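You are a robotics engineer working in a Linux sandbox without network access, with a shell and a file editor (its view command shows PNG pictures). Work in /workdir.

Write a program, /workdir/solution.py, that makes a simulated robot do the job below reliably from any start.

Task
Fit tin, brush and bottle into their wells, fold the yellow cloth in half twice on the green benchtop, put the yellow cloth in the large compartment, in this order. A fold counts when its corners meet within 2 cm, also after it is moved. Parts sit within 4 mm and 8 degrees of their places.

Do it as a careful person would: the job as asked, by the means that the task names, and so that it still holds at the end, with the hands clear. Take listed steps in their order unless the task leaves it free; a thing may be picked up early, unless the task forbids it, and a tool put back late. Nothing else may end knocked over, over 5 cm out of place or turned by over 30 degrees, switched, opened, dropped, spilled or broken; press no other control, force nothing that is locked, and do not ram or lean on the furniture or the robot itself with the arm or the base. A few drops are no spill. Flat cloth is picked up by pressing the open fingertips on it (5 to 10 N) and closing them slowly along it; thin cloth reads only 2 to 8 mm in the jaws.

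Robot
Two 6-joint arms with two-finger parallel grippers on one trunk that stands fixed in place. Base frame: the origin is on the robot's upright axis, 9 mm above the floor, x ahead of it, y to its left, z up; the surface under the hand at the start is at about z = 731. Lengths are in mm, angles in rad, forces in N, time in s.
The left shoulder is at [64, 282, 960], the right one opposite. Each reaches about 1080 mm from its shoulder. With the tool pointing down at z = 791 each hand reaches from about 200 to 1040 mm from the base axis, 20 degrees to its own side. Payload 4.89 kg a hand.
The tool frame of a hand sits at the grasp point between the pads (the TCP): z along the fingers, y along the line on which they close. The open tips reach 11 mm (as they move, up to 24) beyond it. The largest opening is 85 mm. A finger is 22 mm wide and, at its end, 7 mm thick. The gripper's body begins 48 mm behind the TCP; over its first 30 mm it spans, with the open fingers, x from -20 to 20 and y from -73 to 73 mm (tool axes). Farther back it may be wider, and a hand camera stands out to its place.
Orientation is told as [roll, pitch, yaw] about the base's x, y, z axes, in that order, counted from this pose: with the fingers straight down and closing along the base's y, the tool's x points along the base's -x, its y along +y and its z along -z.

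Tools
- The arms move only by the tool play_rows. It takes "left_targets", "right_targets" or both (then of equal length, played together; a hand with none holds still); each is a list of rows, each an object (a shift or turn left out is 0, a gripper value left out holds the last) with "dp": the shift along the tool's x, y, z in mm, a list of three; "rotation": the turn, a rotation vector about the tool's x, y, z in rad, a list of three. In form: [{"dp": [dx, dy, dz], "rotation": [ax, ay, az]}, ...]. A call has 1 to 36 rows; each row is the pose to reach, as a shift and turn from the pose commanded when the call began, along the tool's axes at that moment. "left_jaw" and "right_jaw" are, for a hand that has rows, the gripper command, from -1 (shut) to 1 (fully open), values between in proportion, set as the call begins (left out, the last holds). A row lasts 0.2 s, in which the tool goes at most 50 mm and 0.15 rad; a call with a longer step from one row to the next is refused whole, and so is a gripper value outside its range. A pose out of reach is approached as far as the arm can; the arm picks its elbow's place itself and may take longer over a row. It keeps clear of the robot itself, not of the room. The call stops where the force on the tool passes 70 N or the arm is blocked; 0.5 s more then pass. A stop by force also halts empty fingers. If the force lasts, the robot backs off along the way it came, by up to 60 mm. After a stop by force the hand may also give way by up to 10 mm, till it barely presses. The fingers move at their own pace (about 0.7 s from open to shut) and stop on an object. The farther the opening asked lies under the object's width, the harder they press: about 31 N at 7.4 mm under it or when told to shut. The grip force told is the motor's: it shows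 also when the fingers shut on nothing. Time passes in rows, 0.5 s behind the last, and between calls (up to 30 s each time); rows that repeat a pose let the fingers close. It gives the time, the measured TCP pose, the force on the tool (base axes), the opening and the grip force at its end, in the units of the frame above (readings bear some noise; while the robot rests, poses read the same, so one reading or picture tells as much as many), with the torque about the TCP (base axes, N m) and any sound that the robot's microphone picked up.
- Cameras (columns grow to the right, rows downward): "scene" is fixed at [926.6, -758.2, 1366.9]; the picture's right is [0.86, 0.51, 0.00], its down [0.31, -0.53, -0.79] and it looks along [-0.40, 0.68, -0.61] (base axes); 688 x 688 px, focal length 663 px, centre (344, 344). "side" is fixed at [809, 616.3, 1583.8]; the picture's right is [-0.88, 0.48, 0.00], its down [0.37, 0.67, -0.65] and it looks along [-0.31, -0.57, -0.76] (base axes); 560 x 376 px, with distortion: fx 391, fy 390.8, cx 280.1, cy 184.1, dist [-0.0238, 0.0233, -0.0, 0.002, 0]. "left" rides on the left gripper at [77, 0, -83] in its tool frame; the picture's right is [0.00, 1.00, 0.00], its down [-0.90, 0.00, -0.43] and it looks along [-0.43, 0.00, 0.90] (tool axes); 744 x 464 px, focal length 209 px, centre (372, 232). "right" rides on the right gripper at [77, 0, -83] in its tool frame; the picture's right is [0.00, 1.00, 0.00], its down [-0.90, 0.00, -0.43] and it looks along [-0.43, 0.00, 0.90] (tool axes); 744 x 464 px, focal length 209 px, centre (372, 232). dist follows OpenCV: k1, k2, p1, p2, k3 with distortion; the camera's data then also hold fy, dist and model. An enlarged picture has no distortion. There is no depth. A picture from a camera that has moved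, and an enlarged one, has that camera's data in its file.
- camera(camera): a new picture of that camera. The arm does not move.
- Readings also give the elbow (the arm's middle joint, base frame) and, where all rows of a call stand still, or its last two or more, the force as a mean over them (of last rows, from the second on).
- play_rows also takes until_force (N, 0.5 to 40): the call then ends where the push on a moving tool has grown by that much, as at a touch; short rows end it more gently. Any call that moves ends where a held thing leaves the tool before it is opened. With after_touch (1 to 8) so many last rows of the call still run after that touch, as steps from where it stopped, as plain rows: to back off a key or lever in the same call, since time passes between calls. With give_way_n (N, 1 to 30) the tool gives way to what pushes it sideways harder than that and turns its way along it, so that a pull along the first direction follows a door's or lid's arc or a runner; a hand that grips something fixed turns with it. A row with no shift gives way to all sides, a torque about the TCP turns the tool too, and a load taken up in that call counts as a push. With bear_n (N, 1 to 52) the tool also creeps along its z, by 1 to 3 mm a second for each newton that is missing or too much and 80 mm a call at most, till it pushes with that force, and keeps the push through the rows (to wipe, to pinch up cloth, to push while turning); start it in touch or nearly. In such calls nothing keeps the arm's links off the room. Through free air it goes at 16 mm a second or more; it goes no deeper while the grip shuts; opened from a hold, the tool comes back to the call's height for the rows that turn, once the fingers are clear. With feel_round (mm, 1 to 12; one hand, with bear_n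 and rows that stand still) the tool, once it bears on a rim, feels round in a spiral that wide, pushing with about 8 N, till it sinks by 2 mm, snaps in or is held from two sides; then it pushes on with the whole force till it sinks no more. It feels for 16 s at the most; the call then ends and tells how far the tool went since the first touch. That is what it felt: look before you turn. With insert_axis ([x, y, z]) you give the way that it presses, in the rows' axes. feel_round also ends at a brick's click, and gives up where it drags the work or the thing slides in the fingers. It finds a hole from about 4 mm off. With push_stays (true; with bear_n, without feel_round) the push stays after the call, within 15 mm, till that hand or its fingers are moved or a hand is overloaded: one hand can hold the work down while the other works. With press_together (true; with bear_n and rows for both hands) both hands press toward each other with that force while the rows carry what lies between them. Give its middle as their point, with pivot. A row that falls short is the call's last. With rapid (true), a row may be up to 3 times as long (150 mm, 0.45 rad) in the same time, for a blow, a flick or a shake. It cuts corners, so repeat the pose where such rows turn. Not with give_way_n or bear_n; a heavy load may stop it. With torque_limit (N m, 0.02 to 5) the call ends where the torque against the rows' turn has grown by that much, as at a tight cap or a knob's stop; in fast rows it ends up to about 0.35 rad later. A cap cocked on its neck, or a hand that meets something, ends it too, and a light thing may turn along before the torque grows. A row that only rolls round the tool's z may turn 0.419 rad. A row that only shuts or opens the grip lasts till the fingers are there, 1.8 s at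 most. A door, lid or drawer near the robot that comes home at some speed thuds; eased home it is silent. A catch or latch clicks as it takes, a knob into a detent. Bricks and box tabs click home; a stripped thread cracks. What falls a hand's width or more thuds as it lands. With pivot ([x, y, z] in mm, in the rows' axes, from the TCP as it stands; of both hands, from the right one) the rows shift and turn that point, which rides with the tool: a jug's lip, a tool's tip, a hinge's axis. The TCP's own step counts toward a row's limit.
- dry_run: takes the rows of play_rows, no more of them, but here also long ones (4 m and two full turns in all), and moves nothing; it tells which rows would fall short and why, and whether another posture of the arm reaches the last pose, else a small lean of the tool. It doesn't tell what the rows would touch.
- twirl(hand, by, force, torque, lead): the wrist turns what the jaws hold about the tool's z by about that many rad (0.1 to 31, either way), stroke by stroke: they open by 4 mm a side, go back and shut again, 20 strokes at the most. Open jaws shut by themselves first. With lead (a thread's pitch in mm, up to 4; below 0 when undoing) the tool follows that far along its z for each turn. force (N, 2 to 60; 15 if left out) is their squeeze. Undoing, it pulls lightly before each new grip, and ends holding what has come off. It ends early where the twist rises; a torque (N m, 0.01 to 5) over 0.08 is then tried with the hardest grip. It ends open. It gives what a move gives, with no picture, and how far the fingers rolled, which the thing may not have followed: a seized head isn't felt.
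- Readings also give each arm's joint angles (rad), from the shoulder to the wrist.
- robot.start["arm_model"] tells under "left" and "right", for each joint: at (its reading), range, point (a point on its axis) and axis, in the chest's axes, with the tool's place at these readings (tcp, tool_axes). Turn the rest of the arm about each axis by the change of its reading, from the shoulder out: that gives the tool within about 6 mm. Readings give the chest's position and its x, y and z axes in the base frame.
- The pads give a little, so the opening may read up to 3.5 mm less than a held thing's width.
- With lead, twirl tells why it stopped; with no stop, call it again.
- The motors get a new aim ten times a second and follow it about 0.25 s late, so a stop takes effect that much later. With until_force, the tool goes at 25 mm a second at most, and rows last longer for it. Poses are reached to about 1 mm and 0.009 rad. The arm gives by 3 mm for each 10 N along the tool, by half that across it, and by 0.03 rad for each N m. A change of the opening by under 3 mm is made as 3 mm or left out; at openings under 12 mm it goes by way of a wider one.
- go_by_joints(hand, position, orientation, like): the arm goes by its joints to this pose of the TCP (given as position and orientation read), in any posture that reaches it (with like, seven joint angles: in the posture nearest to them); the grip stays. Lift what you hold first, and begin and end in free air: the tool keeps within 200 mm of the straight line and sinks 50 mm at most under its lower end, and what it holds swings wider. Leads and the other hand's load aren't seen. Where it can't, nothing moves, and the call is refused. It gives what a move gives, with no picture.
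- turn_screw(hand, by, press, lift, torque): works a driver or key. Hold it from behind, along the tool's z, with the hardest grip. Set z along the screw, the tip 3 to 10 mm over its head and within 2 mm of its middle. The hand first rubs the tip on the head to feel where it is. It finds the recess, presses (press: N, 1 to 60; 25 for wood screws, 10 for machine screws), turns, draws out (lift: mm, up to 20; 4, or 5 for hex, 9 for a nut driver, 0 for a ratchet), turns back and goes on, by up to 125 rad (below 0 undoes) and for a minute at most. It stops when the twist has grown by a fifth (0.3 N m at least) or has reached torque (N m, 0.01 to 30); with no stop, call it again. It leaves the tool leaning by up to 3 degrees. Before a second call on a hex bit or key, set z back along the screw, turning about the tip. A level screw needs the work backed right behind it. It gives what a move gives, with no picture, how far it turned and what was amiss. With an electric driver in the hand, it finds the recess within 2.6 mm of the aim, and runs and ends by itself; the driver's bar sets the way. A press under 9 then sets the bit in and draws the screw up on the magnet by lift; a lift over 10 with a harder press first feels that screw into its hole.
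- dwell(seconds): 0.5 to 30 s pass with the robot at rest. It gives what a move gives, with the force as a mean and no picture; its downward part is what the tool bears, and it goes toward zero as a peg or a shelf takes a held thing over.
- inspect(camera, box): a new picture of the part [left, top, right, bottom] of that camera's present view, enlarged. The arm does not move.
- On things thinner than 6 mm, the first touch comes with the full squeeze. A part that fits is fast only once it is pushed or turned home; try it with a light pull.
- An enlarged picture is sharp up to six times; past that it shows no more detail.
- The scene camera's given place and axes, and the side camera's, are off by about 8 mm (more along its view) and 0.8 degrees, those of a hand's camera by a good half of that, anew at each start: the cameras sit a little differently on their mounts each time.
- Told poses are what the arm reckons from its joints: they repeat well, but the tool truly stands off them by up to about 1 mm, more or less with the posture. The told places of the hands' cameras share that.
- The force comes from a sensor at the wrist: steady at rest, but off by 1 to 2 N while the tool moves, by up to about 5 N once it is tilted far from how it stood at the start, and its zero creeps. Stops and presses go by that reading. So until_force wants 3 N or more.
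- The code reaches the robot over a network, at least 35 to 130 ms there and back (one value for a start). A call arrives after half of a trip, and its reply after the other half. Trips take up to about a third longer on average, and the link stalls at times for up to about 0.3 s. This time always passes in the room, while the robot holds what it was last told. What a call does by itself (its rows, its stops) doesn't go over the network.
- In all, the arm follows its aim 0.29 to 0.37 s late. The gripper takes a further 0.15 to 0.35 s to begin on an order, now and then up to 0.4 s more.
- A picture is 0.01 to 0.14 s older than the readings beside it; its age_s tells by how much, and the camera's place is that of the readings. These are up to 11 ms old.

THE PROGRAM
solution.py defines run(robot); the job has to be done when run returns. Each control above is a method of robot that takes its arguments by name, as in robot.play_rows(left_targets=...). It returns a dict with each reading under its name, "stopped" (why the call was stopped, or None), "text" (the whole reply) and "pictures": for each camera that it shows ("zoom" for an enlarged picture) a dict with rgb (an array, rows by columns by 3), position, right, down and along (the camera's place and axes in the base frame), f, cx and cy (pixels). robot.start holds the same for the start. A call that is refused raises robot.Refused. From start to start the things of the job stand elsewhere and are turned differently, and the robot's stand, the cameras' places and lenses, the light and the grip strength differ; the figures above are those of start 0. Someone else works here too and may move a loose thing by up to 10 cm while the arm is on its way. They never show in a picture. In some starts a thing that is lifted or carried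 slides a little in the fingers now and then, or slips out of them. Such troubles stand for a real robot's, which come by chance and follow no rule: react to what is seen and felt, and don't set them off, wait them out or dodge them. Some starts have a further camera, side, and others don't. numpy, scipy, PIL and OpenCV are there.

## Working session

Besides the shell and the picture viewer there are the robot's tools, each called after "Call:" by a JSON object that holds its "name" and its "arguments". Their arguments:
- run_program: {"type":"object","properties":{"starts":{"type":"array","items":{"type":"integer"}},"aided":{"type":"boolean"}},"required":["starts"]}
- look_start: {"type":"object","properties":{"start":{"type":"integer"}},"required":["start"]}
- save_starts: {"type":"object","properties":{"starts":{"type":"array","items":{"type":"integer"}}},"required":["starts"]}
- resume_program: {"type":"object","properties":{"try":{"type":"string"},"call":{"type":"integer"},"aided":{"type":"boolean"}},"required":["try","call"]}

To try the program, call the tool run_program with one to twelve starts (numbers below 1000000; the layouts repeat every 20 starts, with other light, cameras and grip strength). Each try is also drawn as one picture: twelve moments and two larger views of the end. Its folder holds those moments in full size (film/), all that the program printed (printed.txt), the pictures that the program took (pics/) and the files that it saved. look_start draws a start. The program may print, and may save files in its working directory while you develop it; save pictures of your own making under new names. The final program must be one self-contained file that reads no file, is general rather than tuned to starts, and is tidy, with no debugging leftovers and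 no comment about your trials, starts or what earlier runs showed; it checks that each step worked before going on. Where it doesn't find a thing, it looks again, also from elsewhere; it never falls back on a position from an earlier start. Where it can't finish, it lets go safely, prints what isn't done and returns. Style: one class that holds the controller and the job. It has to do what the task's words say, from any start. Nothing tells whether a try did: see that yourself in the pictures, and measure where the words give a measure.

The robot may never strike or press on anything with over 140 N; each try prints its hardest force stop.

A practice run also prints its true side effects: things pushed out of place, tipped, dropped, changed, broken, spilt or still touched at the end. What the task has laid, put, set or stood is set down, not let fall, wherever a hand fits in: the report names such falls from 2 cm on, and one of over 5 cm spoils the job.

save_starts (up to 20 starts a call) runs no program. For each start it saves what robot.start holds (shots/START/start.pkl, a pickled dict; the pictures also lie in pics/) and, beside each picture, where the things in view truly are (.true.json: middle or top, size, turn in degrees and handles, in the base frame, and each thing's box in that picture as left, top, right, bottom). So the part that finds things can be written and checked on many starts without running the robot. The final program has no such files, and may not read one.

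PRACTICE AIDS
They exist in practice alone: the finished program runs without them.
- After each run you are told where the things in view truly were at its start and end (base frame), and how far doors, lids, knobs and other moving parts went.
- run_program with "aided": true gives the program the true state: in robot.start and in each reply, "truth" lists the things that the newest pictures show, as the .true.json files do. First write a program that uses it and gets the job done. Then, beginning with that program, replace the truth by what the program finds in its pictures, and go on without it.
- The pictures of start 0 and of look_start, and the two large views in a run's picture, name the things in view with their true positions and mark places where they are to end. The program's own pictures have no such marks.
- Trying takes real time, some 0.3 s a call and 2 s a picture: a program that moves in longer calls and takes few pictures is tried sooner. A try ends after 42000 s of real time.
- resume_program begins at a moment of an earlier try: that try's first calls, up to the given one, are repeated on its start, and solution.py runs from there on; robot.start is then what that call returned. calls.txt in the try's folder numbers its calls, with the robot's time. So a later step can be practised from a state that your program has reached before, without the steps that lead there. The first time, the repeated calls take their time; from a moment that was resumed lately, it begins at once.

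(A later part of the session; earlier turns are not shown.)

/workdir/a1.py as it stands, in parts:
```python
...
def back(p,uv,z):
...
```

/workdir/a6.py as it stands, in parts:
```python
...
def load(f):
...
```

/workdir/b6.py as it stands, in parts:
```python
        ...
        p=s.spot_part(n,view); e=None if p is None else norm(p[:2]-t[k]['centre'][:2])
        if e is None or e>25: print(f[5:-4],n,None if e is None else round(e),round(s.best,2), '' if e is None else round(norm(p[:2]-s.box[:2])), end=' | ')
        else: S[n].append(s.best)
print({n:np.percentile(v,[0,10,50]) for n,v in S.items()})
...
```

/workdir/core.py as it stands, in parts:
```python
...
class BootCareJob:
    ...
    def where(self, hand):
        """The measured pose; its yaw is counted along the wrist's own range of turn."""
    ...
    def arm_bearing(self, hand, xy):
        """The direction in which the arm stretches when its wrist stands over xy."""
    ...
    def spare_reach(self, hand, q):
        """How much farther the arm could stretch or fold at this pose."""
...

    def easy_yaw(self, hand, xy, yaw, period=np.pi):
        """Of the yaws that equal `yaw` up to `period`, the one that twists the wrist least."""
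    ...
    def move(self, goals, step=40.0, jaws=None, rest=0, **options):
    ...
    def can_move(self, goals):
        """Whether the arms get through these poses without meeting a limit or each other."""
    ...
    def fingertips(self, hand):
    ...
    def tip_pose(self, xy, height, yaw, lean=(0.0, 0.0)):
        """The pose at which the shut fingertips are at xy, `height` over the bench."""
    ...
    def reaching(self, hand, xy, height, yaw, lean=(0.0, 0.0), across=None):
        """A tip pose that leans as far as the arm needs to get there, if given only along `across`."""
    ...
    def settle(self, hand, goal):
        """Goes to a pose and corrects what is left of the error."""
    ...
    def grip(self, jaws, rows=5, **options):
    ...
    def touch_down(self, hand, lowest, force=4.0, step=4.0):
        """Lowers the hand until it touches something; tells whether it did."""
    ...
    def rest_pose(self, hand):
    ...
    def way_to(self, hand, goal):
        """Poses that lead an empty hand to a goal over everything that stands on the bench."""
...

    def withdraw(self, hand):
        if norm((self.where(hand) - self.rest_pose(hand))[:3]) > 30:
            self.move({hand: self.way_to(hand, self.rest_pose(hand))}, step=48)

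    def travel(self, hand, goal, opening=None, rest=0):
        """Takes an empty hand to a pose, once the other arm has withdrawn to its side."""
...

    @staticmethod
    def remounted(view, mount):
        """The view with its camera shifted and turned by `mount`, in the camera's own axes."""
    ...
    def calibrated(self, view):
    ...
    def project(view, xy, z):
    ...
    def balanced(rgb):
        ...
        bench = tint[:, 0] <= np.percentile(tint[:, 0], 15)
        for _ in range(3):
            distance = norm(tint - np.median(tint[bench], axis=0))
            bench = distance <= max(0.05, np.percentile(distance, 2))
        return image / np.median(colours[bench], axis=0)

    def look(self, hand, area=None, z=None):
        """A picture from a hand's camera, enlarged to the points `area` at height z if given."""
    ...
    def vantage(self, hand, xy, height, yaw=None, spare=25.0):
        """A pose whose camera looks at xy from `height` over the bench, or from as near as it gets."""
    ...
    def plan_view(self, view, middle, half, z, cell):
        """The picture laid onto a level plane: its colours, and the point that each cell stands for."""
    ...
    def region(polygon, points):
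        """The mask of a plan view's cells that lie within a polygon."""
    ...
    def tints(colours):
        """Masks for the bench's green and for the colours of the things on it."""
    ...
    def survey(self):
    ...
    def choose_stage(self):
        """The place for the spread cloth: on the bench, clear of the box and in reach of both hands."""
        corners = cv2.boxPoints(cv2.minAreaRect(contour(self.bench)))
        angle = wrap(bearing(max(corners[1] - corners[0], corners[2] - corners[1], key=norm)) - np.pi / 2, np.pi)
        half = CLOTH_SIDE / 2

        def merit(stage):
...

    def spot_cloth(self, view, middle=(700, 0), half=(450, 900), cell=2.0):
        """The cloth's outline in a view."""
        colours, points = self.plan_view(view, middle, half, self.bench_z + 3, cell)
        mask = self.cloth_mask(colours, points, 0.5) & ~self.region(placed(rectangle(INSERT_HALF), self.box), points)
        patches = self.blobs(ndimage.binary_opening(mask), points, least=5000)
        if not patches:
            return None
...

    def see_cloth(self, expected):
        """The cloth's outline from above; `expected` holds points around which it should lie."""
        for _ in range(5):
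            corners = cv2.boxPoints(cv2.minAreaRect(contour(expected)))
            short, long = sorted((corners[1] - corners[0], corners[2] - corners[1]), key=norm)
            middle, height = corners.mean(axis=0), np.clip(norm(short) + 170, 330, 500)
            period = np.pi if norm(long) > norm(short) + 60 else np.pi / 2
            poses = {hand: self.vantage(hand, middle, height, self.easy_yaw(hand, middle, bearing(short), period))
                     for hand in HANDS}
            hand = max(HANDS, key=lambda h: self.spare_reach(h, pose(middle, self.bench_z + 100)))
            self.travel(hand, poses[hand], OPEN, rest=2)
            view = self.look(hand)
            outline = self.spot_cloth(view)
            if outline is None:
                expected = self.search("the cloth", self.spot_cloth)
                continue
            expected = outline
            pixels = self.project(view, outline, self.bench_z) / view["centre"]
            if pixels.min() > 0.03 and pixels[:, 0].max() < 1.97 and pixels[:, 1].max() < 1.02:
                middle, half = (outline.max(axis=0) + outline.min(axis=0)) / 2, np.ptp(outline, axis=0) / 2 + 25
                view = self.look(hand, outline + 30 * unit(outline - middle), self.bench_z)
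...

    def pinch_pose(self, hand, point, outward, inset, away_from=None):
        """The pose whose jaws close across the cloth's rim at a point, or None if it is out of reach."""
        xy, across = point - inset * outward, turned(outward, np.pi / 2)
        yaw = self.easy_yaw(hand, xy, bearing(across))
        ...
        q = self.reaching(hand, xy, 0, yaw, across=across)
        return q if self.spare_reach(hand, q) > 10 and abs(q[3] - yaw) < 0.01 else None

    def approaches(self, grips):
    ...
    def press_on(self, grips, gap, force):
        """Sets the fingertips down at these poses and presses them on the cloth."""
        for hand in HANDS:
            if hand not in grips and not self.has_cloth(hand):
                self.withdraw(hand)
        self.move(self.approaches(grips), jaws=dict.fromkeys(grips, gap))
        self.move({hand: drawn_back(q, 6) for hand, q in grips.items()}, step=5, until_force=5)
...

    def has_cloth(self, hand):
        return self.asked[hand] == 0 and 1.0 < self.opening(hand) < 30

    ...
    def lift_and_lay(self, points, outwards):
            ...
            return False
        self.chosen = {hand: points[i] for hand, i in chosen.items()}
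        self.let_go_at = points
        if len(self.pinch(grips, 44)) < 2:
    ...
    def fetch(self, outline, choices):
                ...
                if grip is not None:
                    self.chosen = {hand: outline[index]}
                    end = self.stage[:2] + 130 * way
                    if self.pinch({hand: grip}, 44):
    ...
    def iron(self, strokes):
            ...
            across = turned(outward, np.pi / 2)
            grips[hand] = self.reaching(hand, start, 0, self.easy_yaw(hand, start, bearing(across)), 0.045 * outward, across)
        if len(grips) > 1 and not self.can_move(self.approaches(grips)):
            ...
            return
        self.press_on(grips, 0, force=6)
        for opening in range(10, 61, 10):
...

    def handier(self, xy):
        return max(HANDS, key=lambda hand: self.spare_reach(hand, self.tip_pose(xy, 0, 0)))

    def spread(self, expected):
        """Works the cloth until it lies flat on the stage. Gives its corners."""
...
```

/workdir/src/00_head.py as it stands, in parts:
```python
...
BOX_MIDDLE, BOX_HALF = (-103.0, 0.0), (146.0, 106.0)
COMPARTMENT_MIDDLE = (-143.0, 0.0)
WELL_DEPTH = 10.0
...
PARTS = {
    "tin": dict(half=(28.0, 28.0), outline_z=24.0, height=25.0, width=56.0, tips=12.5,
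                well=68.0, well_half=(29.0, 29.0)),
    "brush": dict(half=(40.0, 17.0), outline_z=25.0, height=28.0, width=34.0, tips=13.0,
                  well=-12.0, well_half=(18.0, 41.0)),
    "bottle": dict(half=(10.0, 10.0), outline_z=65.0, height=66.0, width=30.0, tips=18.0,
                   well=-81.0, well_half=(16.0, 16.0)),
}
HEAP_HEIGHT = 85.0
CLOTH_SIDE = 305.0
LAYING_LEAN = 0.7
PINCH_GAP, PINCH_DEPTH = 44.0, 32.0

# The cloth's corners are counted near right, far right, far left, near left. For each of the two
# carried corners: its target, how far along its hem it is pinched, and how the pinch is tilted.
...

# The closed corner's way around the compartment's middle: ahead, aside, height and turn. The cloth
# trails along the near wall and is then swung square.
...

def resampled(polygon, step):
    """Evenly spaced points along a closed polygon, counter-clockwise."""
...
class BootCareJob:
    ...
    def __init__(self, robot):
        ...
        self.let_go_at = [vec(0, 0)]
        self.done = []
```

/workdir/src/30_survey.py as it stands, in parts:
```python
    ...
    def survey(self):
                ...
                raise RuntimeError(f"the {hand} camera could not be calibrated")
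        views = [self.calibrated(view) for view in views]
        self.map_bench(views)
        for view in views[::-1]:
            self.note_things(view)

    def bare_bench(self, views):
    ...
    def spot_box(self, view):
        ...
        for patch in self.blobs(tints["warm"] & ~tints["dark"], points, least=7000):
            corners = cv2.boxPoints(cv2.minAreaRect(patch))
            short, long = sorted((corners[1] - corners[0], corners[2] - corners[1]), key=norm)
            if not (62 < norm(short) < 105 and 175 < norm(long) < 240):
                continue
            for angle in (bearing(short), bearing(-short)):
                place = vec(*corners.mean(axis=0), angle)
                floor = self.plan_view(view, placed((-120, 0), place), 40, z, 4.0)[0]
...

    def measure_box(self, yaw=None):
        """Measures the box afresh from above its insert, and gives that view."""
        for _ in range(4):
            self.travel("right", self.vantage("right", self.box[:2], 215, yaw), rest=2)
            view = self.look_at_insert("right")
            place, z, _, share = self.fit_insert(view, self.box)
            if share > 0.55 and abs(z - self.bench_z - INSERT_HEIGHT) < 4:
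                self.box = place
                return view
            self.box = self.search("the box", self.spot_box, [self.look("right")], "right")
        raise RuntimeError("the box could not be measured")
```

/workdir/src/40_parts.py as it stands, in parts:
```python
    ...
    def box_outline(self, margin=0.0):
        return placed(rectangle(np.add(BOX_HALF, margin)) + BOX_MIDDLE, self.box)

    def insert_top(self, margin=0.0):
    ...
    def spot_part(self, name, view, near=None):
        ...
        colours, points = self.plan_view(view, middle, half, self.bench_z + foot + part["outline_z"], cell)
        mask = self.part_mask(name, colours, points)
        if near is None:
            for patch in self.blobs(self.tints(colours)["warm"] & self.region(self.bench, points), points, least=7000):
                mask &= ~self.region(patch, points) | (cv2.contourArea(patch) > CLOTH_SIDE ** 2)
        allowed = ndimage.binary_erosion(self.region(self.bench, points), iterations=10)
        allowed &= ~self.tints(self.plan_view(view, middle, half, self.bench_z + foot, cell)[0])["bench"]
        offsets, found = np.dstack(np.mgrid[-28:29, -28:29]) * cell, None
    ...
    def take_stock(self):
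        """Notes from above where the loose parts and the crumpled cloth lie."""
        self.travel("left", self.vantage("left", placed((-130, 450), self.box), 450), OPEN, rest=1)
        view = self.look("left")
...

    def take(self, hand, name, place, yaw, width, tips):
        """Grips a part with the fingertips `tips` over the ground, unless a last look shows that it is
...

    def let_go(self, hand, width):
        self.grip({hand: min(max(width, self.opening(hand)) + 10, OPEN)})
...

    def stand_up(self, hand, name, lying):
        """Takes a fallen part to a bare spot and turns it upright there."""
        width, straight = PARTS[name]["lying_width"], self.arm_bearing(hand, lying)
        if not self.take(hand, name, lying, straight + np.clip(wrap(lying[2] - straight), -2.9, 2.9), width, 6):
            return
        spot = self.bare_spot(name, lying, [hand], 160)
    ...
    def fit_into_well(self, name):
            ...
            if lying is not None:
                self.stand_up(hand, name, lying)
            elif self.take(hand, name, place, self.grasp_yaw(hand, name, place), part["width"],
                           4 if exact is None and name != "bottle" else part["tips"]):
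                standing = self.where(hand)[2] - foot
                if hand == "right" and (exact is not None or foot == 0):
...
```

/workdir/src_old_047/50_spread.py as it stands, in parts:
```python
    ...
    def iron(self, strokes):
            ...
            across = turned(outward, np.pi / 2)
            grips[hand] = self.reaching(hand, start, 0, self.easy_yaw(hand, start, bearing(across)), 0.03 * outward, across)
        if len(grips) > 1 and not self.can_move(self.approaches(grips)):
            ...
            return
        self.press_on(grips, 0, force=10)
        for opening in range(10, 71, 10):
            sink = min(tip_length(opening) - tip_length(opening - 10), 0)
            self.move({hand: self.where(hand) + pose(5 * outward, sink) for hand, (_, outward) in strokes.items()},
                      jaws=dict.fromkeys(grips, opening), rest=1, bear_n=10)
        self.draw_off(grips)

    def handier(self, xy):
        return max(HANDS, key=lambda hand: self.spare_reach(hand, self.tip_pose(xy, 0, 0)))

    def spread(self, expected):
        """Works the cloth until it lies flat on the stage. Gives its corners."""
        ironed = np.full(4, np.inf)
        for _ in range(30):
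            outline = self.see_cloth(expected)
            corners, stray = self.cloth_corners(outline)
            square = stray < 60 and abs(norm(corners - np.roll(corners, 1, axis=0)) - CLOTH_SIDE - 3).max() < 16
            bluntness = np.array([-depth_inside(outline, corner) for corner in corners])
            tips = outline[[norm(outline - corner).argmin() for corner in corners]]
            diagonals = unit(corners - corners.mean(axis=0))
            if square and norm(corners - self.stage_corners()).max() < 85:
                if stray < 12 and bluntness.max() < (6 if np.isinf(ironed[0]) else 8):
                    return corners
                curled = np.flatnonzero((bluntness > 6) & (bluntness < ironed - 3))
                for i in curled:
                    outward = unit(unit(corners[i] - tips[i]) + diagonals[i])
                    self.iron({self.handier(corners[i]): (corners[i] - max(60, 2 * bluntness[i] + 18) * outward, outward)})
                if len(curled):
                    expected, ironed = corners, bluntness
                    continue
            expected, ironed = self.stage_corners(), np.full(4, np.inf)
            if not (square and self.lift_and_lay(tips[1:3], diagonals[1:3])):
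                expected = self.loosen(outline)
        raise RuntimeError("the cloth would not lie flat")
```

View /workdir/view/m.jpg

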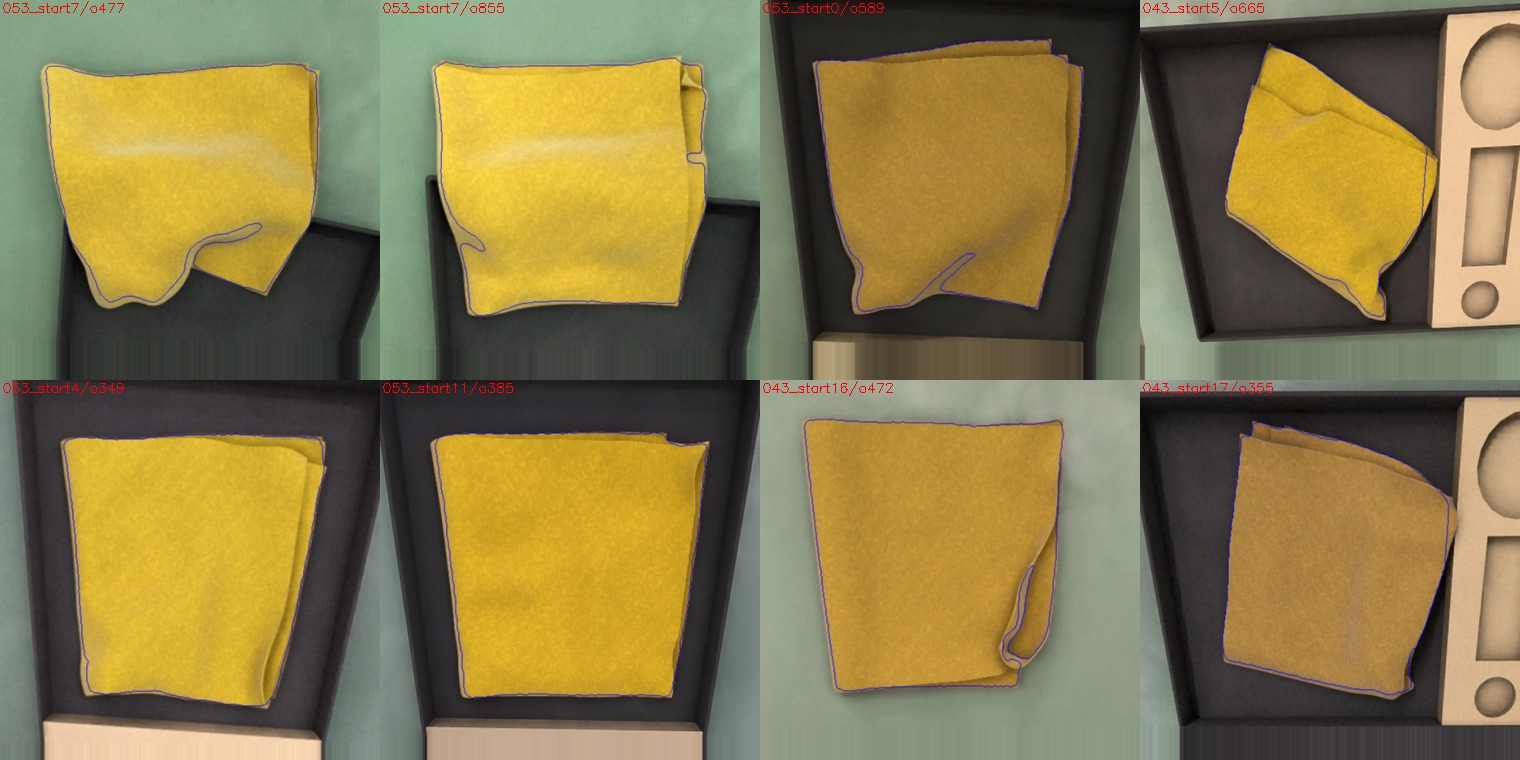

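```bash
cd /workdir && python3 - <<'EOF'
p='/workdir/src/40_parts.py'; t=open(p).read()
t=t.replace('''        if near is None:
            for patch in self.blobs(self.tints(colours)["warm"] & self.region(self.bench, points), points, least=7000):
                mask &= ~self.region(patch, points) | (cv2.contourArea(patch) > CLOTH_SIDE ** 2)
        allowed = ndimage.binary_erosion(self.region(self.bench, points), iterations=10)
''','''        if near is None and name == "brush":
            patches = ndimage.label(self.tints(colours)["warm"] & on_bench)[0]
            mask &= np.bincount(patches.ravel())[patches] * cell ** 2 < 7000
        allowed = ndimage.binary_erosion(on_bench, iterations=10)
''').replace('''        mask = self.part_mask(name, colours, points)
        if near''','''        mask, on_bench = self.part_mask(name, colours, points), self.region(self.bench, points)
        if near''')
a=t.index('    def take(self'); b=t.index('    def let_go')
t=t[:a]+'''    def take(self, hand, name, view, grasp, shape):
        """Grips a part at the place `grasp`, unless a last look shows that it no longer lies as it did in
        `view`. Tells whether it is held."""
        ground, width = self.bench_z + self.ground(grasp), shape["width"]
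        opening = min(width + 16, OPEN)
        over = pose(grasp, ground + shape["height"] + 14 + tip_length(opening), grasp[2])
        self.move({hand: [at_height(over, self.where(hand)[2]), over]}, jaws={hand: opening})
        self.settle(hand, over)
        was, now = (self.part_mask(name, *self.plan_view(seen, grasp[:2], 45, ground + shape["outline_z"], 1.0))
                    for seen in (view, self.look(hand)))
        unmoved = (was & now).sum() > 0.55 * was.sum()
        if unmoved and not self.touch_down(hand, ground + shape["tips"] + tip_length(width), force=6):
            self.grip({hand: 0}, rows=6)
            if self.holds(hand, width):
                return True
        self.let_go(hand, width)
        return False

'''+t[b:]
t=t.replace('def stand_up(self, hand, name, lying):','def stand_up(self, hand, name, view, lying):').replace('''        width, straight = PARTS[name]["lying_width"], self.arm_bearing(hand, lying)
        if not self.take(hand, name, lying, straight + np.clip(wrap(lying[2] - straight), -2.9, 2.9), width, 6):
''','''        width, straight = FALLEN[name]["width"], self.arm_bearing(hand, lying)
        grasp = vec(*lying[:2], straight + np.clip(wrap(lying[2] - straight), -2.9, 2.9))
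        if not self.take(hand, name, view, grasp, FALLEN[name]):
''').replace('''                self.stand_up(hand, name, lying)
            elif self.take(hand, name, place, self.grasp_yaw(hand, name, place), part["width"],
                           4 if exact is None and name != "bottle" else part["tips"]):
''','''                self.stand_up(hand, name, view, lying)
            elif self.take(hand, name, view, vec(*place[:2], self.grasp_yaw(hand, name, place)),
                           dict(part, tips=5.0) if exact is None and foot == INSERT_HEIGHT else part):
''').replace('self.vantage("left", placed((-130, 450), self.box), 450)','self.vantage("left", vec(520, 130), 450)')
open(p,'w').write(t)
p='/workdir/src/00_head.py'; t=open(p).read()
t=t.replace('outline_z=24.0, height=25.0, width=56.0, tips=12.5','outline_z=23.5, height=25.0, width=56.0, tips=13.5').replace('outline_z=25.0, height=28.0','outline_z=24.0, height=28.0').replace('outline_z=65.0','outline_z=64.0')
t=t.replace('''HEAP_HEIGHT = 85.0
''','''FALLEN = {"brush": dict(outline_z=32.0, height=34.0, width=80.0, tips=6.0),
          "bottle": dict(outline_z=22.0, height=30.0, width=30.0, tips=6.0)}
CARRYING_HEIGHT = 18.0

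HEAP_HEIGHT = 85.0
''').replace('''def resampled(''','''def extent(points):
    """The middle, the short side and the long side of the smallest rectangle around the points."""
    corners = np.float64(cv2.boxPoints(cv2.minAreaRect(contour(points))))
    return corners.mean(axis=0), *sorted((corners[1] - corners[0], corners[2] - corners[1]), key=norm)


def resampled(''')
open(p,'w').write(t)
p='/workdir/src/30_survey.py'; t=open(p).read()
t=t.replace('''            corners = cv2.boxPoints(cv2.minAreaRect(patch))
            short, long = sorted((corners[1] - corners[0], corners[2] - corners[1]), key=norm)
''','''            middle, short, long = extent(patch)
''').replace('vec(*corners.mean(axis=0), angle)','vec(*middle, angle)').replace('''        views = [self.calibrated(view) for view in views]
        self.map_bench(views)
        for view in views[::-1]:
            self.note_things(view)
''','''        self.map_bench([self.calibrated(view) for view in views])
        self.take_stock()
''').replace('''    def measure_box(self, yaw=None):
        """Measures the box afresh from above its insert, and gives that view."""
        for _ in range(4):
''','''    def measure_box(self):
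        """Measures the box afresh from above its insert."""
        for _ in range(4):
            yaw = self.easy_yaw("right", self.box, self.box[2])
''').replace('''self.box[:2], 215, yaw), rest=2)''','''self.box[:2], 240, yaw), OPEN, rest=2)''').replace('''                return view
            self.box''','''                return
            self.box''').replace('share > 0.55','share > 0.5')
open(p,'w').write(t)
p='/workdir/src/10_motion.py'; t=open(p).read()
t=t.replace('''        for _ in range(4):
            self.move({hand: goal}, step=20, rest=1)
            error = self.where(hand) - goal
            if norm(error[:2]) < 0.25 and abs(error[3:]).max() < 0.005:
''','''        for _ in range(3):
            free = self.move({hand: goal}, step=20, rest=1, until_force=8)
            error = self.where(hand) - goal
            if not free or (norm(error[:2]) < 0.35 and abs(error[3:]).max() < 0.007):
''')
open(p,'w').write(t)
p='/workdir/src/50_spread.py'; t=open(p).read()
t=t.replace('''        corners = cv2.boxPoints(cv2.minAreaRect(contour(self.bench)))
        angle = wrap(bearing(max(corners[1] - corners[0], corners[2] - corners[1], key=norm)) - np.pi / 2, np.pi)
        half = CLOTH_SIDE / 2
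''','''        angle, half = wrap(bearing(extent(self.bench)[2]) - np.pi / 2, np.pi), CLOTH_SIDE / 2
''').replace('''middle=(700, 0), half=(450, 900), cell=2.0):''','''area=BENCH_AREA, cell=2.0, share=0.5):''').replace('''        colours, points = self.plan_view(view, middle, half, self.bench_z + 3, cell)
        mask = self.cloth_mask(colours, points, 0.5) & ~self.region(placed(rectangle(INSERT_HALF), self.box), points)
        patches = self.blobs(ndimage.binary_opening(mask), points, least=5000)
''','''        patches = self.cloth_patches(*self.plan_view(view, *area, self.bench_z + 3, cell), share)
''')
open(p,'w').write(t)
EOF
cat src/*.py > core.py
cat > b9.py <<'EOF'
from b3 import *
D=pickle.load(open('b3.pk','rb')); R=[]
for d in D:
    if d['f'][5:8]=='037' or d['tag'] not in sys.argv[1].split(','): continue
    s,view,o,rgb=a6.load(d['f']); own=d['own']; ol=d['outline']; area=((ol.max(0)+ol.min(0))/2,np.ptp(ol,axis=0)/2+25); row=''
    rel=turned(own[:,:2]-own[0,:2],-bearing(d['c'][2]-d['c'][3]))
    if d['tag']!='fold1' and norm(rel).max()>33: continue
    for share in (0.5,0.25,0.1):
        out=s.spot_cloth(view,area,1.0,share); c,stray=s.cloth_corners(out); sides=norm(c-np.roll(c,-1,0)); row+=' | %s s%d'%(' '.join('%.1f'%x for x in (sides[::2] if d['tag']=='fold1' else sides[1::2])),stray)
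    R.append((rel[2,1],'%-12s %s %s'%(d['f'][5:8]+d['f'].split('start')[1][:-3],' '.join('%3d'%x for x in (rel[1:,1] if d['tag']!='fold1' else (rel[1,0],rel[2,0]-rel[3,0]))),row)))
for r in sorted(R): print(r[1])
EOF
python3 b9.py fold2; echo; python3 b9.py stowed
```

```text
0437/o506      4  -9 -18  | 151.5 161.1 s9 | 152.5 164.5 s9 | 154.1 165.6 s9
04310/o466    -5  -6 -32  | 164.3 170.1 s11 | 165.0 172.0 s10 | 165.3 173.5 s10
0438/o529      0  -3 -19  | 157.3 156.0 s3 | 158.8 157.9 s3 | 160.0 159.1 s3
04310/o195    -5  -3 -10  | 156.2 153.7 s5 | 157.8 156.5 s7 | 158.5 157.7 s6
04311/o490    -5  -2 -26  | 159.7 152.0 s5 | 160.7 155.8 s4 | 162.4 156.7 s5
04312/o344    -3  -2 -21  | 159.5 154.5 s7 | 161.3 156.8 s7 | 162.0 158.6 s7
0438/o195      4   0  -3  | 155.4 155.7 s6 | 157.4 157.3 s6 | 159.0 158.2 s6
0439/o306     -4   1  -2  | 156.1 162.2 s12 | 161.0 162.1 s15 | 162.7 163.0 s15
04317/o538     3   1  -6  | 161.5 158.7 s10 | 163.4 159.8 s11 | 163.9 160.6 s10
0435/o653     -1   2 -20  | 156.6 159.2 s9 | 158.6 160.9 s9 | 159.5 162.3 s9
04312/o210     7   2  -1  | 160.9 159.3 s3 | 162.3 160.8 s3 | 163.4 161.9 s3
0530/o246      1   3  -4  | 160.2 158.9 s3 | 161.4 160.3 s3 | 163.0 161.1 s4
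04317/o184     3   4  -8  | 156.0 161.0 s2 | 157.8 162.8 s2 | 157.9 164.1 s2
0435/o306      2   4   4  | 159.2 161.1 s5 | 160.5 163.0 s5 | 161.1 164.2 s5
04316/o161     4   5  -4  | 158.9 156.0 s6 | 160.2 158.0 s6 | 161.0 158.8 s7
0537/o168      2   7  -5  | 159.6 161.5 s7 | 162.0 163.6 s7 | 163.2 165.4 s7
04311/o321     0   7   7  | 163.2 156.9 s14 | 165.7 158.1 s14 | 167.7 159.6 s14
04316/o472     0   7  10  | 128.5 167.9 s21 | 164.8 159.9 s21 | 165.9 161.0 s21
04317/o342     7   9   5  | 150.1 164.7 s11 | 152.7 165.3 s8 | 153.9 165.6 s8
0539/o220      5  13   4  | 158.2 162.4 s4 | 159.6 163.4 s4 | 161.5 164.0 s4
0537/o461     -2  24  18  | 166.1 163.2 s5 | 168.9 165.3 s4 | 171.0 166.8 s5
0535/o221      4  26  16  | 159.8 166.6 s12 | 162.1 168.3 s12 | 163.8 169.4 s12
0530/o573      4  26  15  | 165.7 166.7 s7 | 167.5 168.3 s7 | 168.8 169.3 s7
05311/o369     0  28  31  | 167.2 165.6 s8 | 169.2 167.4 s7 | 170.3 168.7 s7

0537/o855     -2 -16 -17  | 153.6 162.9 s15 | 157.8 166.1 s7 | 158.8 167.2 s7
0439/o341     -3  -4  -8  | 154.7 160.0 s6 | 157.5 162.3 s6 | 158.2 163.8 s7
0435/o665     -3  -3 -30  | 128.5 120.8 s18 | 136.4 120.0 s15 | 139.2 121.4 s14
04317/o355     2  -2 -10  | 156.9 160.9 s15 | 159.3 162.7 s14 | 160.4 163.9 s13
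04317/o554     1  -1  -5  | 163.4 159.9 s10 | 163.8 161.7 s10 | 164.6 162.2 s10
04310/o233    -4  -1 -26  | 155.3 165.6 s6 | 156.4 168.1 s5 | 159.2 168.1 s6
04312/o223     4   0  -5  | 154.6 159.2 s7 | 157.1 160.4 s6 | 157.1 162.0 s7
04312/o361     0   0 -16  | 158.7 161.4 s4 | 161.5 161.4 s5 | 162.3 161.8 s5
04311/o503     0   1 -28  | 143.7 161.1 s11 | 147.5 162.0 s12 | 150.1 162.9 s11
04316/o199     3   3   0  | 163.7 159.9 s3 | 164.5 160.6 s2 | 165.0 161.1 s3
04311/o356     0   5  -6  | 159.2 167.9 s12 | 161.3 171.3 s13 | 162.9 172.3 s13
0534/o349      1   7  -5  | 146.3 162.4 s7 | 149.7 164.0 s7 | 150.7 165.4 s7
0537/o188     12  20  13  | 160.3 170.5 s51 | 161.4 143.7 s6 | 162.1 145.9 s6
0530/o589      3  21   8  | 151.5 173.7 s30 | 148.9 176.1 s17 | 152.6 175.6 s17
05311/o385     0  23  22  | 161.3 167.9 s6 | 163.4 170.1 s5 | 165.4 171.2 s5
0537/o477     -1  24  13  | 172.9 176.5 s42 | 160.5 177.0 s17 | 160.6 178.7 s17
```

```bash
cd /workdir && python3 - <<'EOF'
p='/workdir/src/00_head.py'; t=open(p).read()
a=t.index("# The cloth's corners are counted"); b=t.index("# The closed corner's way")
t=t[:a]+'''# The cloth's corners are counted near right, far right, far left, near left. Pairs hold a value for
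# each of the two carried corners. insets: how far along its hem it is pinched; tilts: the pinch's
# tilt; thinnest: the least opening at which all its layers are held; splays: leans that may keep
# the hands apart; stretch: how far each hand draws the hem taut; beyond, low: the fingertips' last
# place; widest: the folded cloth's width beyond which a layer must overhang another.
FOLDS = (dict(carried=[2, 1], targets=[3, 0], open_corners=[3, 0], insets=(14.0, 14.0), tilts=(0.03, 0.03),
              thinnest=(1.0, 1.0), splays=(0.0,), stretch=3.0, beyond=1.0, low=11.0, widest=159.5),
         dict(carried=[1, 0], targets=[2, 3], open_corners=[3], insets=(25.0, 15.0), tilts=(0.03, 0.06),
              thinnest=(1.0, 2.55), splays=(0.3, 0.4, 0.5, 0.6), stretch=1.5, beyond=2.0, low=16.0, widest=165.0))

# The fingertips' way around the crease, ahead and up, in lengths of the flap.
FOLDING_ARC = ((-0.94, 0.2), (-0.4, 0.74), (0.0, 0.98), (0.45, 0.8), (0.8, 0.41), (0.93, 0.21), (1.0, 0.0))

'''+t[b:]
t=t.replace('COMPARTMENT_MIDDLE = (-143.0, 0.0)','COMPARTMENT_MIDDLE, COMPARTMENT_HALF = (-143.0, 0.0), 102.0')
open(p,'w').write(t)

p='/workdir/src/10_motion.py'; t=open(p).read()
t=t.replace('''    def easy_yaw(''','''    def handier(self, xy):
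        return max(HANDS, key=lambda hand: self.spare_reach(hand, self.tip_pose(xy, 0, 0)))

    def easy_yaw(''').replace('''    def withdraw(self, hand):
        if norm((self.where(hand) - self.rest_pose(hand))[:3]) > 30:
            self.move({hand: self.way_to(hand, self.rest_pose(hand))}, step=48)
''','''    def withdraw(self, *hands):
        ways = {hand: self.way_to(hand, self.rest_pose(hand)) for hand in hands
                if norm((self.where(hand) - self.rest_pose(hand))[:3]) > 30}
        if ways:
            self.move(ways, step=48)
''')
open(p,'w').write(t)

p='/workdir/src/50_spread.py'; t=open(p).read()
a=t.index('    def see_cloth('); b=t.index('    @staticmethod\n    def bends')
t=t[:a]+'''    def see_cloth(self, expected):
        """The cloth's outline from above, and that view; `expected` holds points around which it should lie."""
        for _ in range(6):
            middle, short, long = extent(expected)
            hand, period = self.handier(middle), np.pi if norm(long) > norm(short) + 60 else np.pi / 2
            self.travel(hand, self.vantage(hand, middle, np.clip(norm(short) + 170, 330, 500),
                                           self.easy_yaw(hand, middle, bearing(short), period)), OPEN, rest=2)
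            view = self.look(hand)
            expected = outline = self.spot_cloth(view)
            if outline is None:
                expected = self.search("the cloth", self.spot_cloth)
                continue
            pixels = self.project(view, outline, self.bench_z) / view["centre"]
            if pixels.min() > 0.03 and pixels[:, 0].max() < 1.97 and pixels[:, 1].max() < 1.02:
                view = self.look(hand, outline + 30 * unit(outline - outline.mean(axis=0)), self.bench_z)
                sharper = self.spot_cloth(view, area_around(outline, 25), 1.0, share=0.2)
                return outline if sharper is None else sharper, view
        raise RuntimeError("the cloth could not be seen whole")

'''+t[b:]
t=t.replace('''    def pinch_pose(self''','''    def wall_distance(self, xy):
        """How far a point is from the box's walls and its insert."""
        return min(abs(depth_inside(self.box_outline(), xy)), -depth_inside(self.insert_top(), xy))

    def pinch_pose(self''').replace('''or None if it is out of reach."""
        xy, across''','''or None if the hand cannot work there."""
        xy, across''').replace('''        return q if self.spare_reach(hand, q) > 10 and abs(q[3] - yaw) < 0.01 else None
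''','''        clear = self.wall_distance(xy) > 45 and depth_inside(self.bench, xy) > 15
        return q if clear and self.spare_reach(hand, q) > 10 and abs(q[3] - yaw) < 0.01 else None
''').replace('''        for hand in HANDS:
            if hand not in grips and not self.has_cloth(hand):
                self.withdraw(hand)
''','''        self.withdraw(*(hand for hand in HANDS if hand not in grips and not self.has_cloth(hand)))
''').replace('''    def has_cloth(self, hand):
        return self.asked[hand] == 0 and 1.0 < self.opening(hand) < 30''','''    def has_cloth(self, hand, thinnest=1.0):
        return self.asked[hand] == 0 and thinnest < self.opening(hand) < 30''').replace('''        for hand in HANDS:
            self.withdraw(hand)
        for order''','''        self.withdraw(*HANDS)
        for order''').replace('''        self.chosen = {hand: points[i] for hand, i in chosen.items()}
''','').replace('''                    self.chosen = {hand: outline[index]}
''','')
a=t.index('        self.press_on(grips, 0, force=6)'); 
t=t[:a].replace('0.045 * outward, across)','0.03 * outward, across)')+'''        self.press_on(grips, 0, force=10)
        for opening in range(10, 71, 10):
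            sink = min(tip_length(opening) - tip_length(opening - 10), 0)
            self.move({hand: self.where(hand) + pose(5 * outward, sink) for hand, (_, outward) in strokes.items()},
                      jaws=dict.fromkeys(grips, opening), rest=1, bear_n=10)
        self.move({hand: [self.where(hand) + pose(-2 * outward, 8), self.where(hand) + pose(-12 * outward, 26)]
                   for hand, (_, outward) in strokes.items()}, step=8, jaws=dict.fromkeys(grips, 52), rest=1)
        self.draw_off(grips)

    def on_stage(self, corners):
        return (norm(corners - self.stage_corners()).max() < 85
                and all(self.wall_distance(corner) > 45 and depth_inside(self.bench, corner) > 0 for corner in corners))

    def spread(self, expected):
        """Works the cloth until it lies flat on the stage. Gives its corners, or None if it would not."""
        ironed, leeway = np.full(4, np.inf), 0.0
        for _ in range(16):
            outline, _ = self.see_cloth(expected)
            if self.ground(outline.mean(axis=0)) > 0:
                return None
            corners, stray = self.cloth_corners(outline)
            square = stray < 60 and abs(norm(corners - np.roll(corners, 1, axis=0)) - CLOTH_SIDE - 4).max() < 16
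            bluntness = np.array([-depth_inside(outline, corner) for corner in corners])
            tips = outline[[norm(outline - corner).argmin() for corner in corners]]
            diagonals = unit(corners - corners.mean(axis=0))
            if square and self.on_stage(corners):
                if stray < 12 + leeway and bluntness.max() < (6 if np.isinf(ironed[0]) else 8 + leeway):
                    return corners
                curled = np.flatnonzero((bluntness > 6) & (bluntness < ironed - 3))
                for i in curled:
                    outward = unit(unit(corners[i] - tips[i]) + diagonals[i])
                    self.iron({self.handier(corners[i]): (corners[i] - max(60, 2 * bluntness[i] + 18) * outward, outward)})
                if len(curled):
                    expected, ironed = corners, bluntness
                    continue
                leeway += 2.0
            expected, ironed = self.stage_corners(), np.full(4, np.inf)
            if not (square and self.lift_and_lay(tips[1:3], diagonals[1:3])):
                expected = self.loosen(outline)
        return None

    def shake_out(self):
        """Lifts the cloth by its top layer, so that it falls open, and trails it across the stage."""
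        for _ in range(4):
            outline, _ = self.see_cloth(self.stage_corners())
            corners, _ = self.cloth_corners(outline)
            middle = outline.mean(axis=0)
            spots = np.vstack([middle + share * (outline[::8] - middle) for share in (0.2, 0.4, 0.6, 0.8)])
            spot = max(spots, key=lambda xy: min(self.wall_distance(xy) - 15, depth_inside(outline, xy), 35)
                       - 0.02 * norm(xy - corners[3]))
            hand = self.handier(spot)
            yaw = self.easy_yaw(hand, spot, self.box[2] + np.pi / 4)
            if self.wall_distance(spot) > 38 and self.pinch({hand: self.reaching(hand, spot, self.ground(spot), yaw)}, 50):
                self.trail(hand, placed((0, -SIDE[hand] * 120), self.stage), placed((0, SIDE[hand] * 180), self.stage), 400)
                return
            self.release([hand])
'''
t=t.replace("outline, _ = self.see_cloth(expected)\n            if self.ground","outline = self.see_cloth(expected)[0]\n            if self.ground").replace("outline, _ = self.see_cloth(self.stage_corners())\n            corners, _ = self.cloth_corners(outline)\n            middle = outline.mean(axis=0)","outline = self.see_cloth(self.stage_corners())[0]\n            middle, corners = outline.mean(axis=0), self.cloth_corners(outline)[0]")
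open(p,'w').write(t)
p='/workdir/src/00_head.py'; t=open(p).read()
t=t.replace('''def resampled(''','''def area_around(points, margin):
    return (points.max(axis=0) + points.min(axis=0)) / 2, np.ptp(points, axis=0) / 2 + margin


def resampled(''')
open(p,'w').write(t)
EOF
cat > src/60_fold.py <<'EOF'

    # ------------------------------------------------------- folding the cloth

    def fold_paths(self, fold, hands, carried, targets, splays):
        """For each hand the pinch near its corner and the arc from there to its target."""
        way = unit((targets - carried).sum(axis=0))
        across = turned(way, np.pi / 2)
        paths = {}
        for i, (hand, inward) in enumerate(zip(hands, (across, -across))):
            start = carried[i] + fold["insets"][i] * inward + PINCH_DEPTH * way
            end = targets[i] + fold["insets"][i] * inward + (fold["beyond"] - PINCH_DEPTH) * way
            yaw = self.easy_yaw(hand, start + CLOTH_SIDE / 3 * way, bearing(inward), 2 * np.pi)
            lean, flap, crease = splays[i] * inward, (end - start) / 2, (start + end) / 2 - fold["stretch"] * inward
            paths[hand] = [self.reaching(hand, start - PINCH_GAP / 2 * way, 0, yaw, lean + fold["tilts"][i] * way, across)]
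            paths[hand] += [self.reaching(hand, crease + ahead * flap, max(up * norm(flap), fold["low"]), yaw, lean)
                            for ahead, up in FOLDING_ARC]
        return paths

    def plan_fold(self, fold, carried, targets):
        """Paths along which the two arms get past each other, with the hands as upright as can be."""
        push = pose(40 * unit(targets[0] - carried[0]), 0)
        for splay in fold["splays"]:
            for splays in (splay * vec(0.8, 0.2), splay * vec(0.4, 0.6)):
                for hands in (HANDS, HANDS[::-1]):
                    tight = self.fold_paths(fold, hands, carried, targets + 3 * unit(targets[::-1] - targets), splays)
                    approaches = self.approaches({hand: path[0] for hand, path in tight.items()})
                    if self.can_move({hand: approaches[hand] + path + [drawn_back(path[-1] + push, 50)]
                                      for hand, path in tight.items()}):
                        return self.fold_paths(fold, hands, carried, targets, splays)
        return None

    def pinch_hem(self, grips, way, thinnest):
        """Pinches the hem in both hands, and again where layers were missed. Tells whether both hold it."""
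        missing = list(grips)
        for deeper in (0, 5, 10):
            if deeper:
                self.grip(dict.fromkeys(missing, PINCH_GAP), bear_n=7)
            self.pinch({hand: grips[hand] + pose(deeper * way, 0) for hand in missing}, PINCH_GAP, way)
            missing = [hand for hand, least in zip(grips, thinnest) if not self.has_cloth(hand, least)]
            if not missing:
                break
        return all(map(self.has_cloth, grips))

    def corner_shift(self, hand, corner, way, outward):
        """How far the cloth's corner, whose hems face along `way` and `outward`, lies from where it was."""
        view = self.look(hand, rectangle((75, 75)) + corner, self.bench_z)
        colours, points = self.plan_view(view, corner, 75, self.bench_z + 5, 1.0)
        tints = self.tints(colours)
        cloth = ndimage.binary_opening(tints["warm"] & (tints["yellowness"] > 0.3), iterations=2)
        axes = np.array([way, outward])
        cells, shift = (points[cloth] - corner) @ axes.T, np.zeros(2)
        cells = cells[cells.max(axis=1) < 35]
        for axis in (0, 1, 0, 1):
            lanes = np.round(cells[:, 1 - axis] - shift[1 - axis])
            shift[axis] = np.median([cells[lanes == lane, axis].max(initial=-99) for lane in range(-36, -12)])
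        return shift @ axes if abs(shift).max() < 32 else np.zeros(2)

    def fold_over(self, fold, corners):
        """Lays two corners of the cloth, one in each hand, on the other two. Tells whether both got
        there; if not, it lays them back."""
        carried, targets = corners[fold["carried"]], corners[fold["targets"]]
        way = unit((targets - carried).sum(axis=0))
        self.withdraw(*HANDS)
        paths = self.plan_fold(fold, carried, targets)
        if paths is None:
            return False
        held = self.pinch_hem({hand: path[0] for hand, path in paths.items()}, way, fold["thinnest"])
        for first, last, step in ((1, 2, 6), (2, -2, 15), (-2, None, 15)):
            if held and last is None:
                for hand, target, side in zip(list(paths), targets, (-1, 1)):
                    shift = self.corner_shift(hand, target, way, turned(way, side * np.pi / 2))
                    paths[hand] = [q + pose(shift, 0) for q in paths[hand]]
            held = (held and self.move({hand: path[first:last] for hand, path in paths.items()}, step, rest=2)
                    and all(map(self.has_cloth, HANDS)))
        if not held:
            self.move({hand: path[1] for hand, path in paths.items()}, step=15)
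            self.release(HANDS)
            return False
        strokes = {hand: (self.fingertips(hand)[:2] - 18 * way, way)
                   for hand, target in zip(paths, fold["targets"]) if target in fold["open_corners"]}
        self.grip(dict.fromkeys(HANDS, 20))
        self.move({hand: path[-1] + pose((PINCH_DEPTH + 4) * way, -4) for hand, path in paths.items()}, step=5)
        self.draw_off(HANDS)
        self.iron(strokes if len(strokes) > 1 else dict(zip(HANDS, strokes.values())))
        return True

    def layer_edges(self, view, outline):
        """Points along the edges of layers that show within the cloth's outline: thin straight lines
        that stand out from its weave."""
        cell = 0.5
        colours, points = self.plan_view(view, *area_around(outline, 5), self.bench_z + 3, cell)
        depth = ndimage.distance_transform_edt(self.region(outline, points)) * cell
        shade, inside = np.log(colours[..., 0] + colours[..., 1]), np.float32(depth > 2)
        smooth = cv2.GaussianBlur(shade * inside, (0, 0), 3) / (cv2.GaussianBlur(inside, (0, 0), 3) + 1e-6)
        offsets, lines = np.dstack(np.mgrid[-20:21, -20:21]) * cell, np.zeros(depth.shape, bool)
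        for angle in np.arange(0, np.pi, np.pi / 18):
            across, along = np.moveaxis(turned(offsets, angle), -1, 0)
            bell = np.exp(-(across / 0.8) ** 2 / 2 - (along / 4.0) ** 2 / 2)
            strength = np.hypot(*(cv2.filter2D(inside * (shade - smooth), -1, np.float32(bell * wave(1.6 * across)))
                                  for wave in (np.cos, np.sin)))
            lines |= strength > 6 * np.median(strength[depth > 4])
        edges = self.blobs(lines & (depth > 4), points, least=8)
        return np.vstack([outline] + [edge for edge in edges if cv2.minEnclosingCircle(edge)[1] > 8])

    def pull(self, pin, way, distance):
        """One fingertip pins the lower layers beside the top one while the closing jaws draw that along."""
        hand, across = self.handier(pin), turned(way, np.pi / 2)
        yaw = self.easy_yaw(hand, pin, bearing(across))
        self.press_on({hand: self.reaching(hand, pin - 35 * way, 4, yaw, -0.02 * way, across)}, 70, force=6)
        steps = int(distance / 6) + 1
        for opening in np.linspace(70, 70 - distance, steps + 1)[1:]:
            self.move({hand: self.where(hand) + pose(way * distance / steps / 2, 0)}, jaws={hand: opening}, rest=2, bear_n=6)
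        self.draw_off([hand])

    def judge_fold(self, fold, outline, view):
        """The folded cloth's corners; by how much it is too wide or out of shape; and, near its open
        corners, the point where a layer falls shortest of the rim."""
        corners, stray = self.cloth_corners(outline)
        widths = norm(corners[fold["targets"]] - corners[fold["carried"]])
        width = max(widths.mean(), *(widths[np.isin(fold["targets"], fold["open_corners"])] - 1))
        edges = self.layer_edges(view, outline)
        depths = np.array([depth_inside(corners, point) for point in edges])
        near = norm(edges[:, None] - corners[fold["open_corners"]]).min(axis=1) < 60
        excess = max(2 * (width - fold["widest"]), 144 - widths.min(), stray - 17, depths.max() - 48)
        return corners, excess, edges[np.argmax(depths * near)]

    def true_up(self, fold, expected, leeway):
        """Checks a fold and draws a short top layer out. Gives the corners if they meet, else None."""
        for pulls_left in (3, 2, 1, 0):
            corners, excess, shortest = self.judge_fold(fold, *self.see_cloth(expected))
            shortfall = depth_inside(corners, shortest)
            if max(excess, shortfall - MOST_SHORTFALL) < leeway:
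                return corners
            if not (pulls_left and MOST_SHORTFALL < shortfall < 35 and excess < 12):
                return None
            rim = resampled(corners, 0.5)
            way = unit(rim[norm(rim - shortest).argmin()] - shortest)
            corner = corners[norm(corners - shortest).argmin()]
            along = unit(shortest + shortfall * way - corner)
            self.pull(corner + 27 * along - 9 * way, way, shortfall)
            expected = corners

    def fold_twice(self, expected, leeway):
        """Spreads the cloth and folds it. Gives the corners of the packet, or None if it came out badly."""
        made, corners = 0, self.spread(expected)
        for _ in range(5):
            if corners is None or made == len(FOLDS):
                return corners
            made += self.fold_over(FOLDS[made], corners)
            corners = self.true_up(FOLDS[made - 1], corners, leeway) if made else self.spread(corners)
        return None

    def draw_in(self, closed, outward):
        """Takes the folded cloth by its closed corner and draws it over the rim into the large compartment.
        Gives the place where it let go."""
        hold, middle = closed - 11 * outward, vec(*placed(COMPARTMENT_MIDDLE, self.box), self.box[2])
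        yaw = self.easy_yaw("right", hold, bearing(outward), 2 * np.pi)
        way = [self.tip_pose(placed((ahead, aside), middle), height, yaw + wrap(self.box[2] + turn - yaw))
               for ahead, aside, height, turn in STOWING_WAY]
        aside = turned(hold - middle[:2], -middle[2])[1]
        passed = sum(stop[1] > aside - 20 for stop in STOWING_WAY[:3])
        if self.pinch({"right": self.tip_pose(hold, self.ground(hold), yaw)}, 46):
            if self.move({"right": [self.tip_pose(hold, 48, yaw)] + way[passed:3]}, step=15):
                self.move({"right": way[3:]}, step=15, until_force=8)
        hold = self.fingertips("right")[:2]
        self.release(["right"])
        return hold

    def stow(self, corners, leeway):
        """Puts the folded cloth into the large compartment. Tells whether it lies there with its corners met."""
        closed, outward = corners[1], unit(corners[1] - corners[3])
        for _ in range(4):
            if self.wall_distance(closed - 11 * outward) < 32:
                break
            hold = self.draw_in(closed, outward)
            self.measure_box()
            outline, view = self.see_cloth(corners + hold - corners[1])
            reach = abs(turned(outline - self.box[:2], -self.box[2]) - COMPARTMENT_MIDDLE).max(axis=1)
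            if reach.max() < COMPARTMENT_HALF + 5 and np.sum(reach > COMPARTMENT_HALF - 3) < 10:
                corners, excess, shortest = self.judge_fold(FOLDS[-1], outline, view)
                return max(excess - 7, depth_inside(corners, shortest) - MOST_SHORTFALL - 1.5) < leeway
            closed = min((outline[i] for i, _ in self.cloth_tips(outline)), key=lambda tip: norm(tip - hold), default=hold)
            outward = unit(closed - outline.mean(axis=0))
        return False
EOF
cat > src/90_job.py <<'EOF'

    # ------------------------------------------------------------------- job

    def pack_cloth(self):
        """Folds and stows the cloth; one whose corners do not meet is opened and folded afresh."""
        self.choose_stage()
        for attempt in range(12):
            leeway = np.clip(attempt - 3, 0, 3)
            corners = self.fold_twice(self.stage_corners() if attempt else self.heap, leeway)
            if corners is not None:
                self.measure_box()
                self.stowed = self.stow(corners, leeway)
                if self.stowed:
                    return
            self.shake_out()
        raise RuntimeError("the cloth's corners would not meet")

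    def pack_parts(self):
        """Fits the parts that are not in their wells, in their order."""
        self.seated = [name for name in self.seated if self.sits_in_well(name) or self.sits_in_well(name)]
        for name in PARTS:
            if name not in self.seated:
                self.fit_into_well(name)

    def clear_hands(self):
        """Sets down whatever is still held and takes both hands off the bench."""
        for hand in HANDS:
            if self.asked[hand] == 0 and self.opening(hand) > 1:
                self.touch_down(hand, self.bench_z + 25)
                self.let_go(hand, 20)
        for hand in HANDS:
            self.withdraw(hand)

    def run(self):
        try:
            self.survey()
            self.pack_parts()
            self.pack_parts()  # a later part may have jolted an earlier one
            self.pack_cloth()
            self.pack_parts()
        except (RuntimeError, self.robot.Refused) as trouble:
            undone = [f"fitting the {name} into its well" for name in PARTS if name not in self.seated]
            undone += [] if self.stowed else ["folding the cloth twice", "putting it into the large compartment"]
            print(f"Stopped, as {trouble}. Not done: {', '.join(undone)}.")
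        finally:
            self.clear_hands()


def run(robot):
    BootCareJob(robot).run()
EOF
sed -i 's/        self.done = \[\]/        self.stowed = False/' src/00_head.py
sed -i 's/^PINCH_GAP, PINCH_DEPTH = 44.0, 32.0/PINCH_GAP, PINCH_DEPTH = 44.0, 32.0\nMOST_SHORTFALL = 13.5  # how far a layer may end from the rim near corners that are to meet/' src/00_head.py
./build.sh exp/m1.py; python3 -m pyflakes core.py 2>&1 | head; sed -i 's/for share in (0.5,0.25,0.1)/for share in (0.2,)/' b9.py; python3 b9.py fold1 | sort -k5 | tr '\n' ';'; sed -i 's/,round(s.best,2)//; s/S\[n\].append(s.best)/pass/; /^print({n/,$d' b6.py; python3 b6.py | tr '|' '\n' | grep -v None
```

```text
python3.13: No module named pyflakes
0530/o419     65 -25  | 135.0 143.0 s25;04312/o178     0  -7  | 151.8 158.5 s9;04317/o153     2  -4  | 153.0 157.9 s4;0537/o134      0  11  | 153.2 157.5 s4;0439/o461      5   9  | 154.1 156.3 s6;0539/o181      0   6  | 154.3 155.6 s3;0438/o498     -5   2  | 154.4 161.4 s5;0536/o177      0  15  | 154.7 156.8 s4;05311/o299    -1   4  | 154.8 158.1 s4;0438/o285      7   4  | 155.0 154.7 s5;0433/o130    -33   0  | 155.3 163.0 s21;04318/o194     5   1  | 155.8 155.4 s4;0435/o622     -1   8  | 155.8 155.9 s4;0537/o427     -3   0  | 155.8 156.7 s4;04317/o311    21  15  | 155.8 159.4 s6;04317/o507     7   3  | 156.1 155.4 s5;0537/o773    -14  -3  | 156.1 161.2 s5;0438/o164      4   4  | 156.2 154.1 s5;04312/o313     1   0  | 156.3 155.4 s7;0530/o773      3   2  | 156.3 155.5 s5;0530/o539     11   5  | 156.3 156.1 s5;0534/o263      2   6  | 156.4 154.4 s4;0439/o274      2   7  | 156.4 156.0 s3;0530/o176     -6   3  | 156.6 153.0 s6;0437/o475      7  -2  | 156.6 158.2 s5;04316/o441     4   3  | 157.3 156.4 s2;04310/o435     8   0  | 157.3 160.4 s9;0535/o151    -10  -9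  | 157.5 164.3 s6;04311/o459     4   0  | 157.6 155.2 s5;04316/o130     4   6  | 158.0 153.2 s4;04311/o290     0   0  | 158.1 155.7 s2;04310/o162    -6   0  | 158.3 157.1 s3;0437/o144    -20   0  | 159.8 158.0 s15;0435/o275     -3 -11  | 160.5 153.3 s7;037_start0/v003 tin 27 753 
 043_start0/v003 tin 27 753 
 053_start0/v003 tin 27 753 
 014_start0/v003 tin 27 753 
 
```

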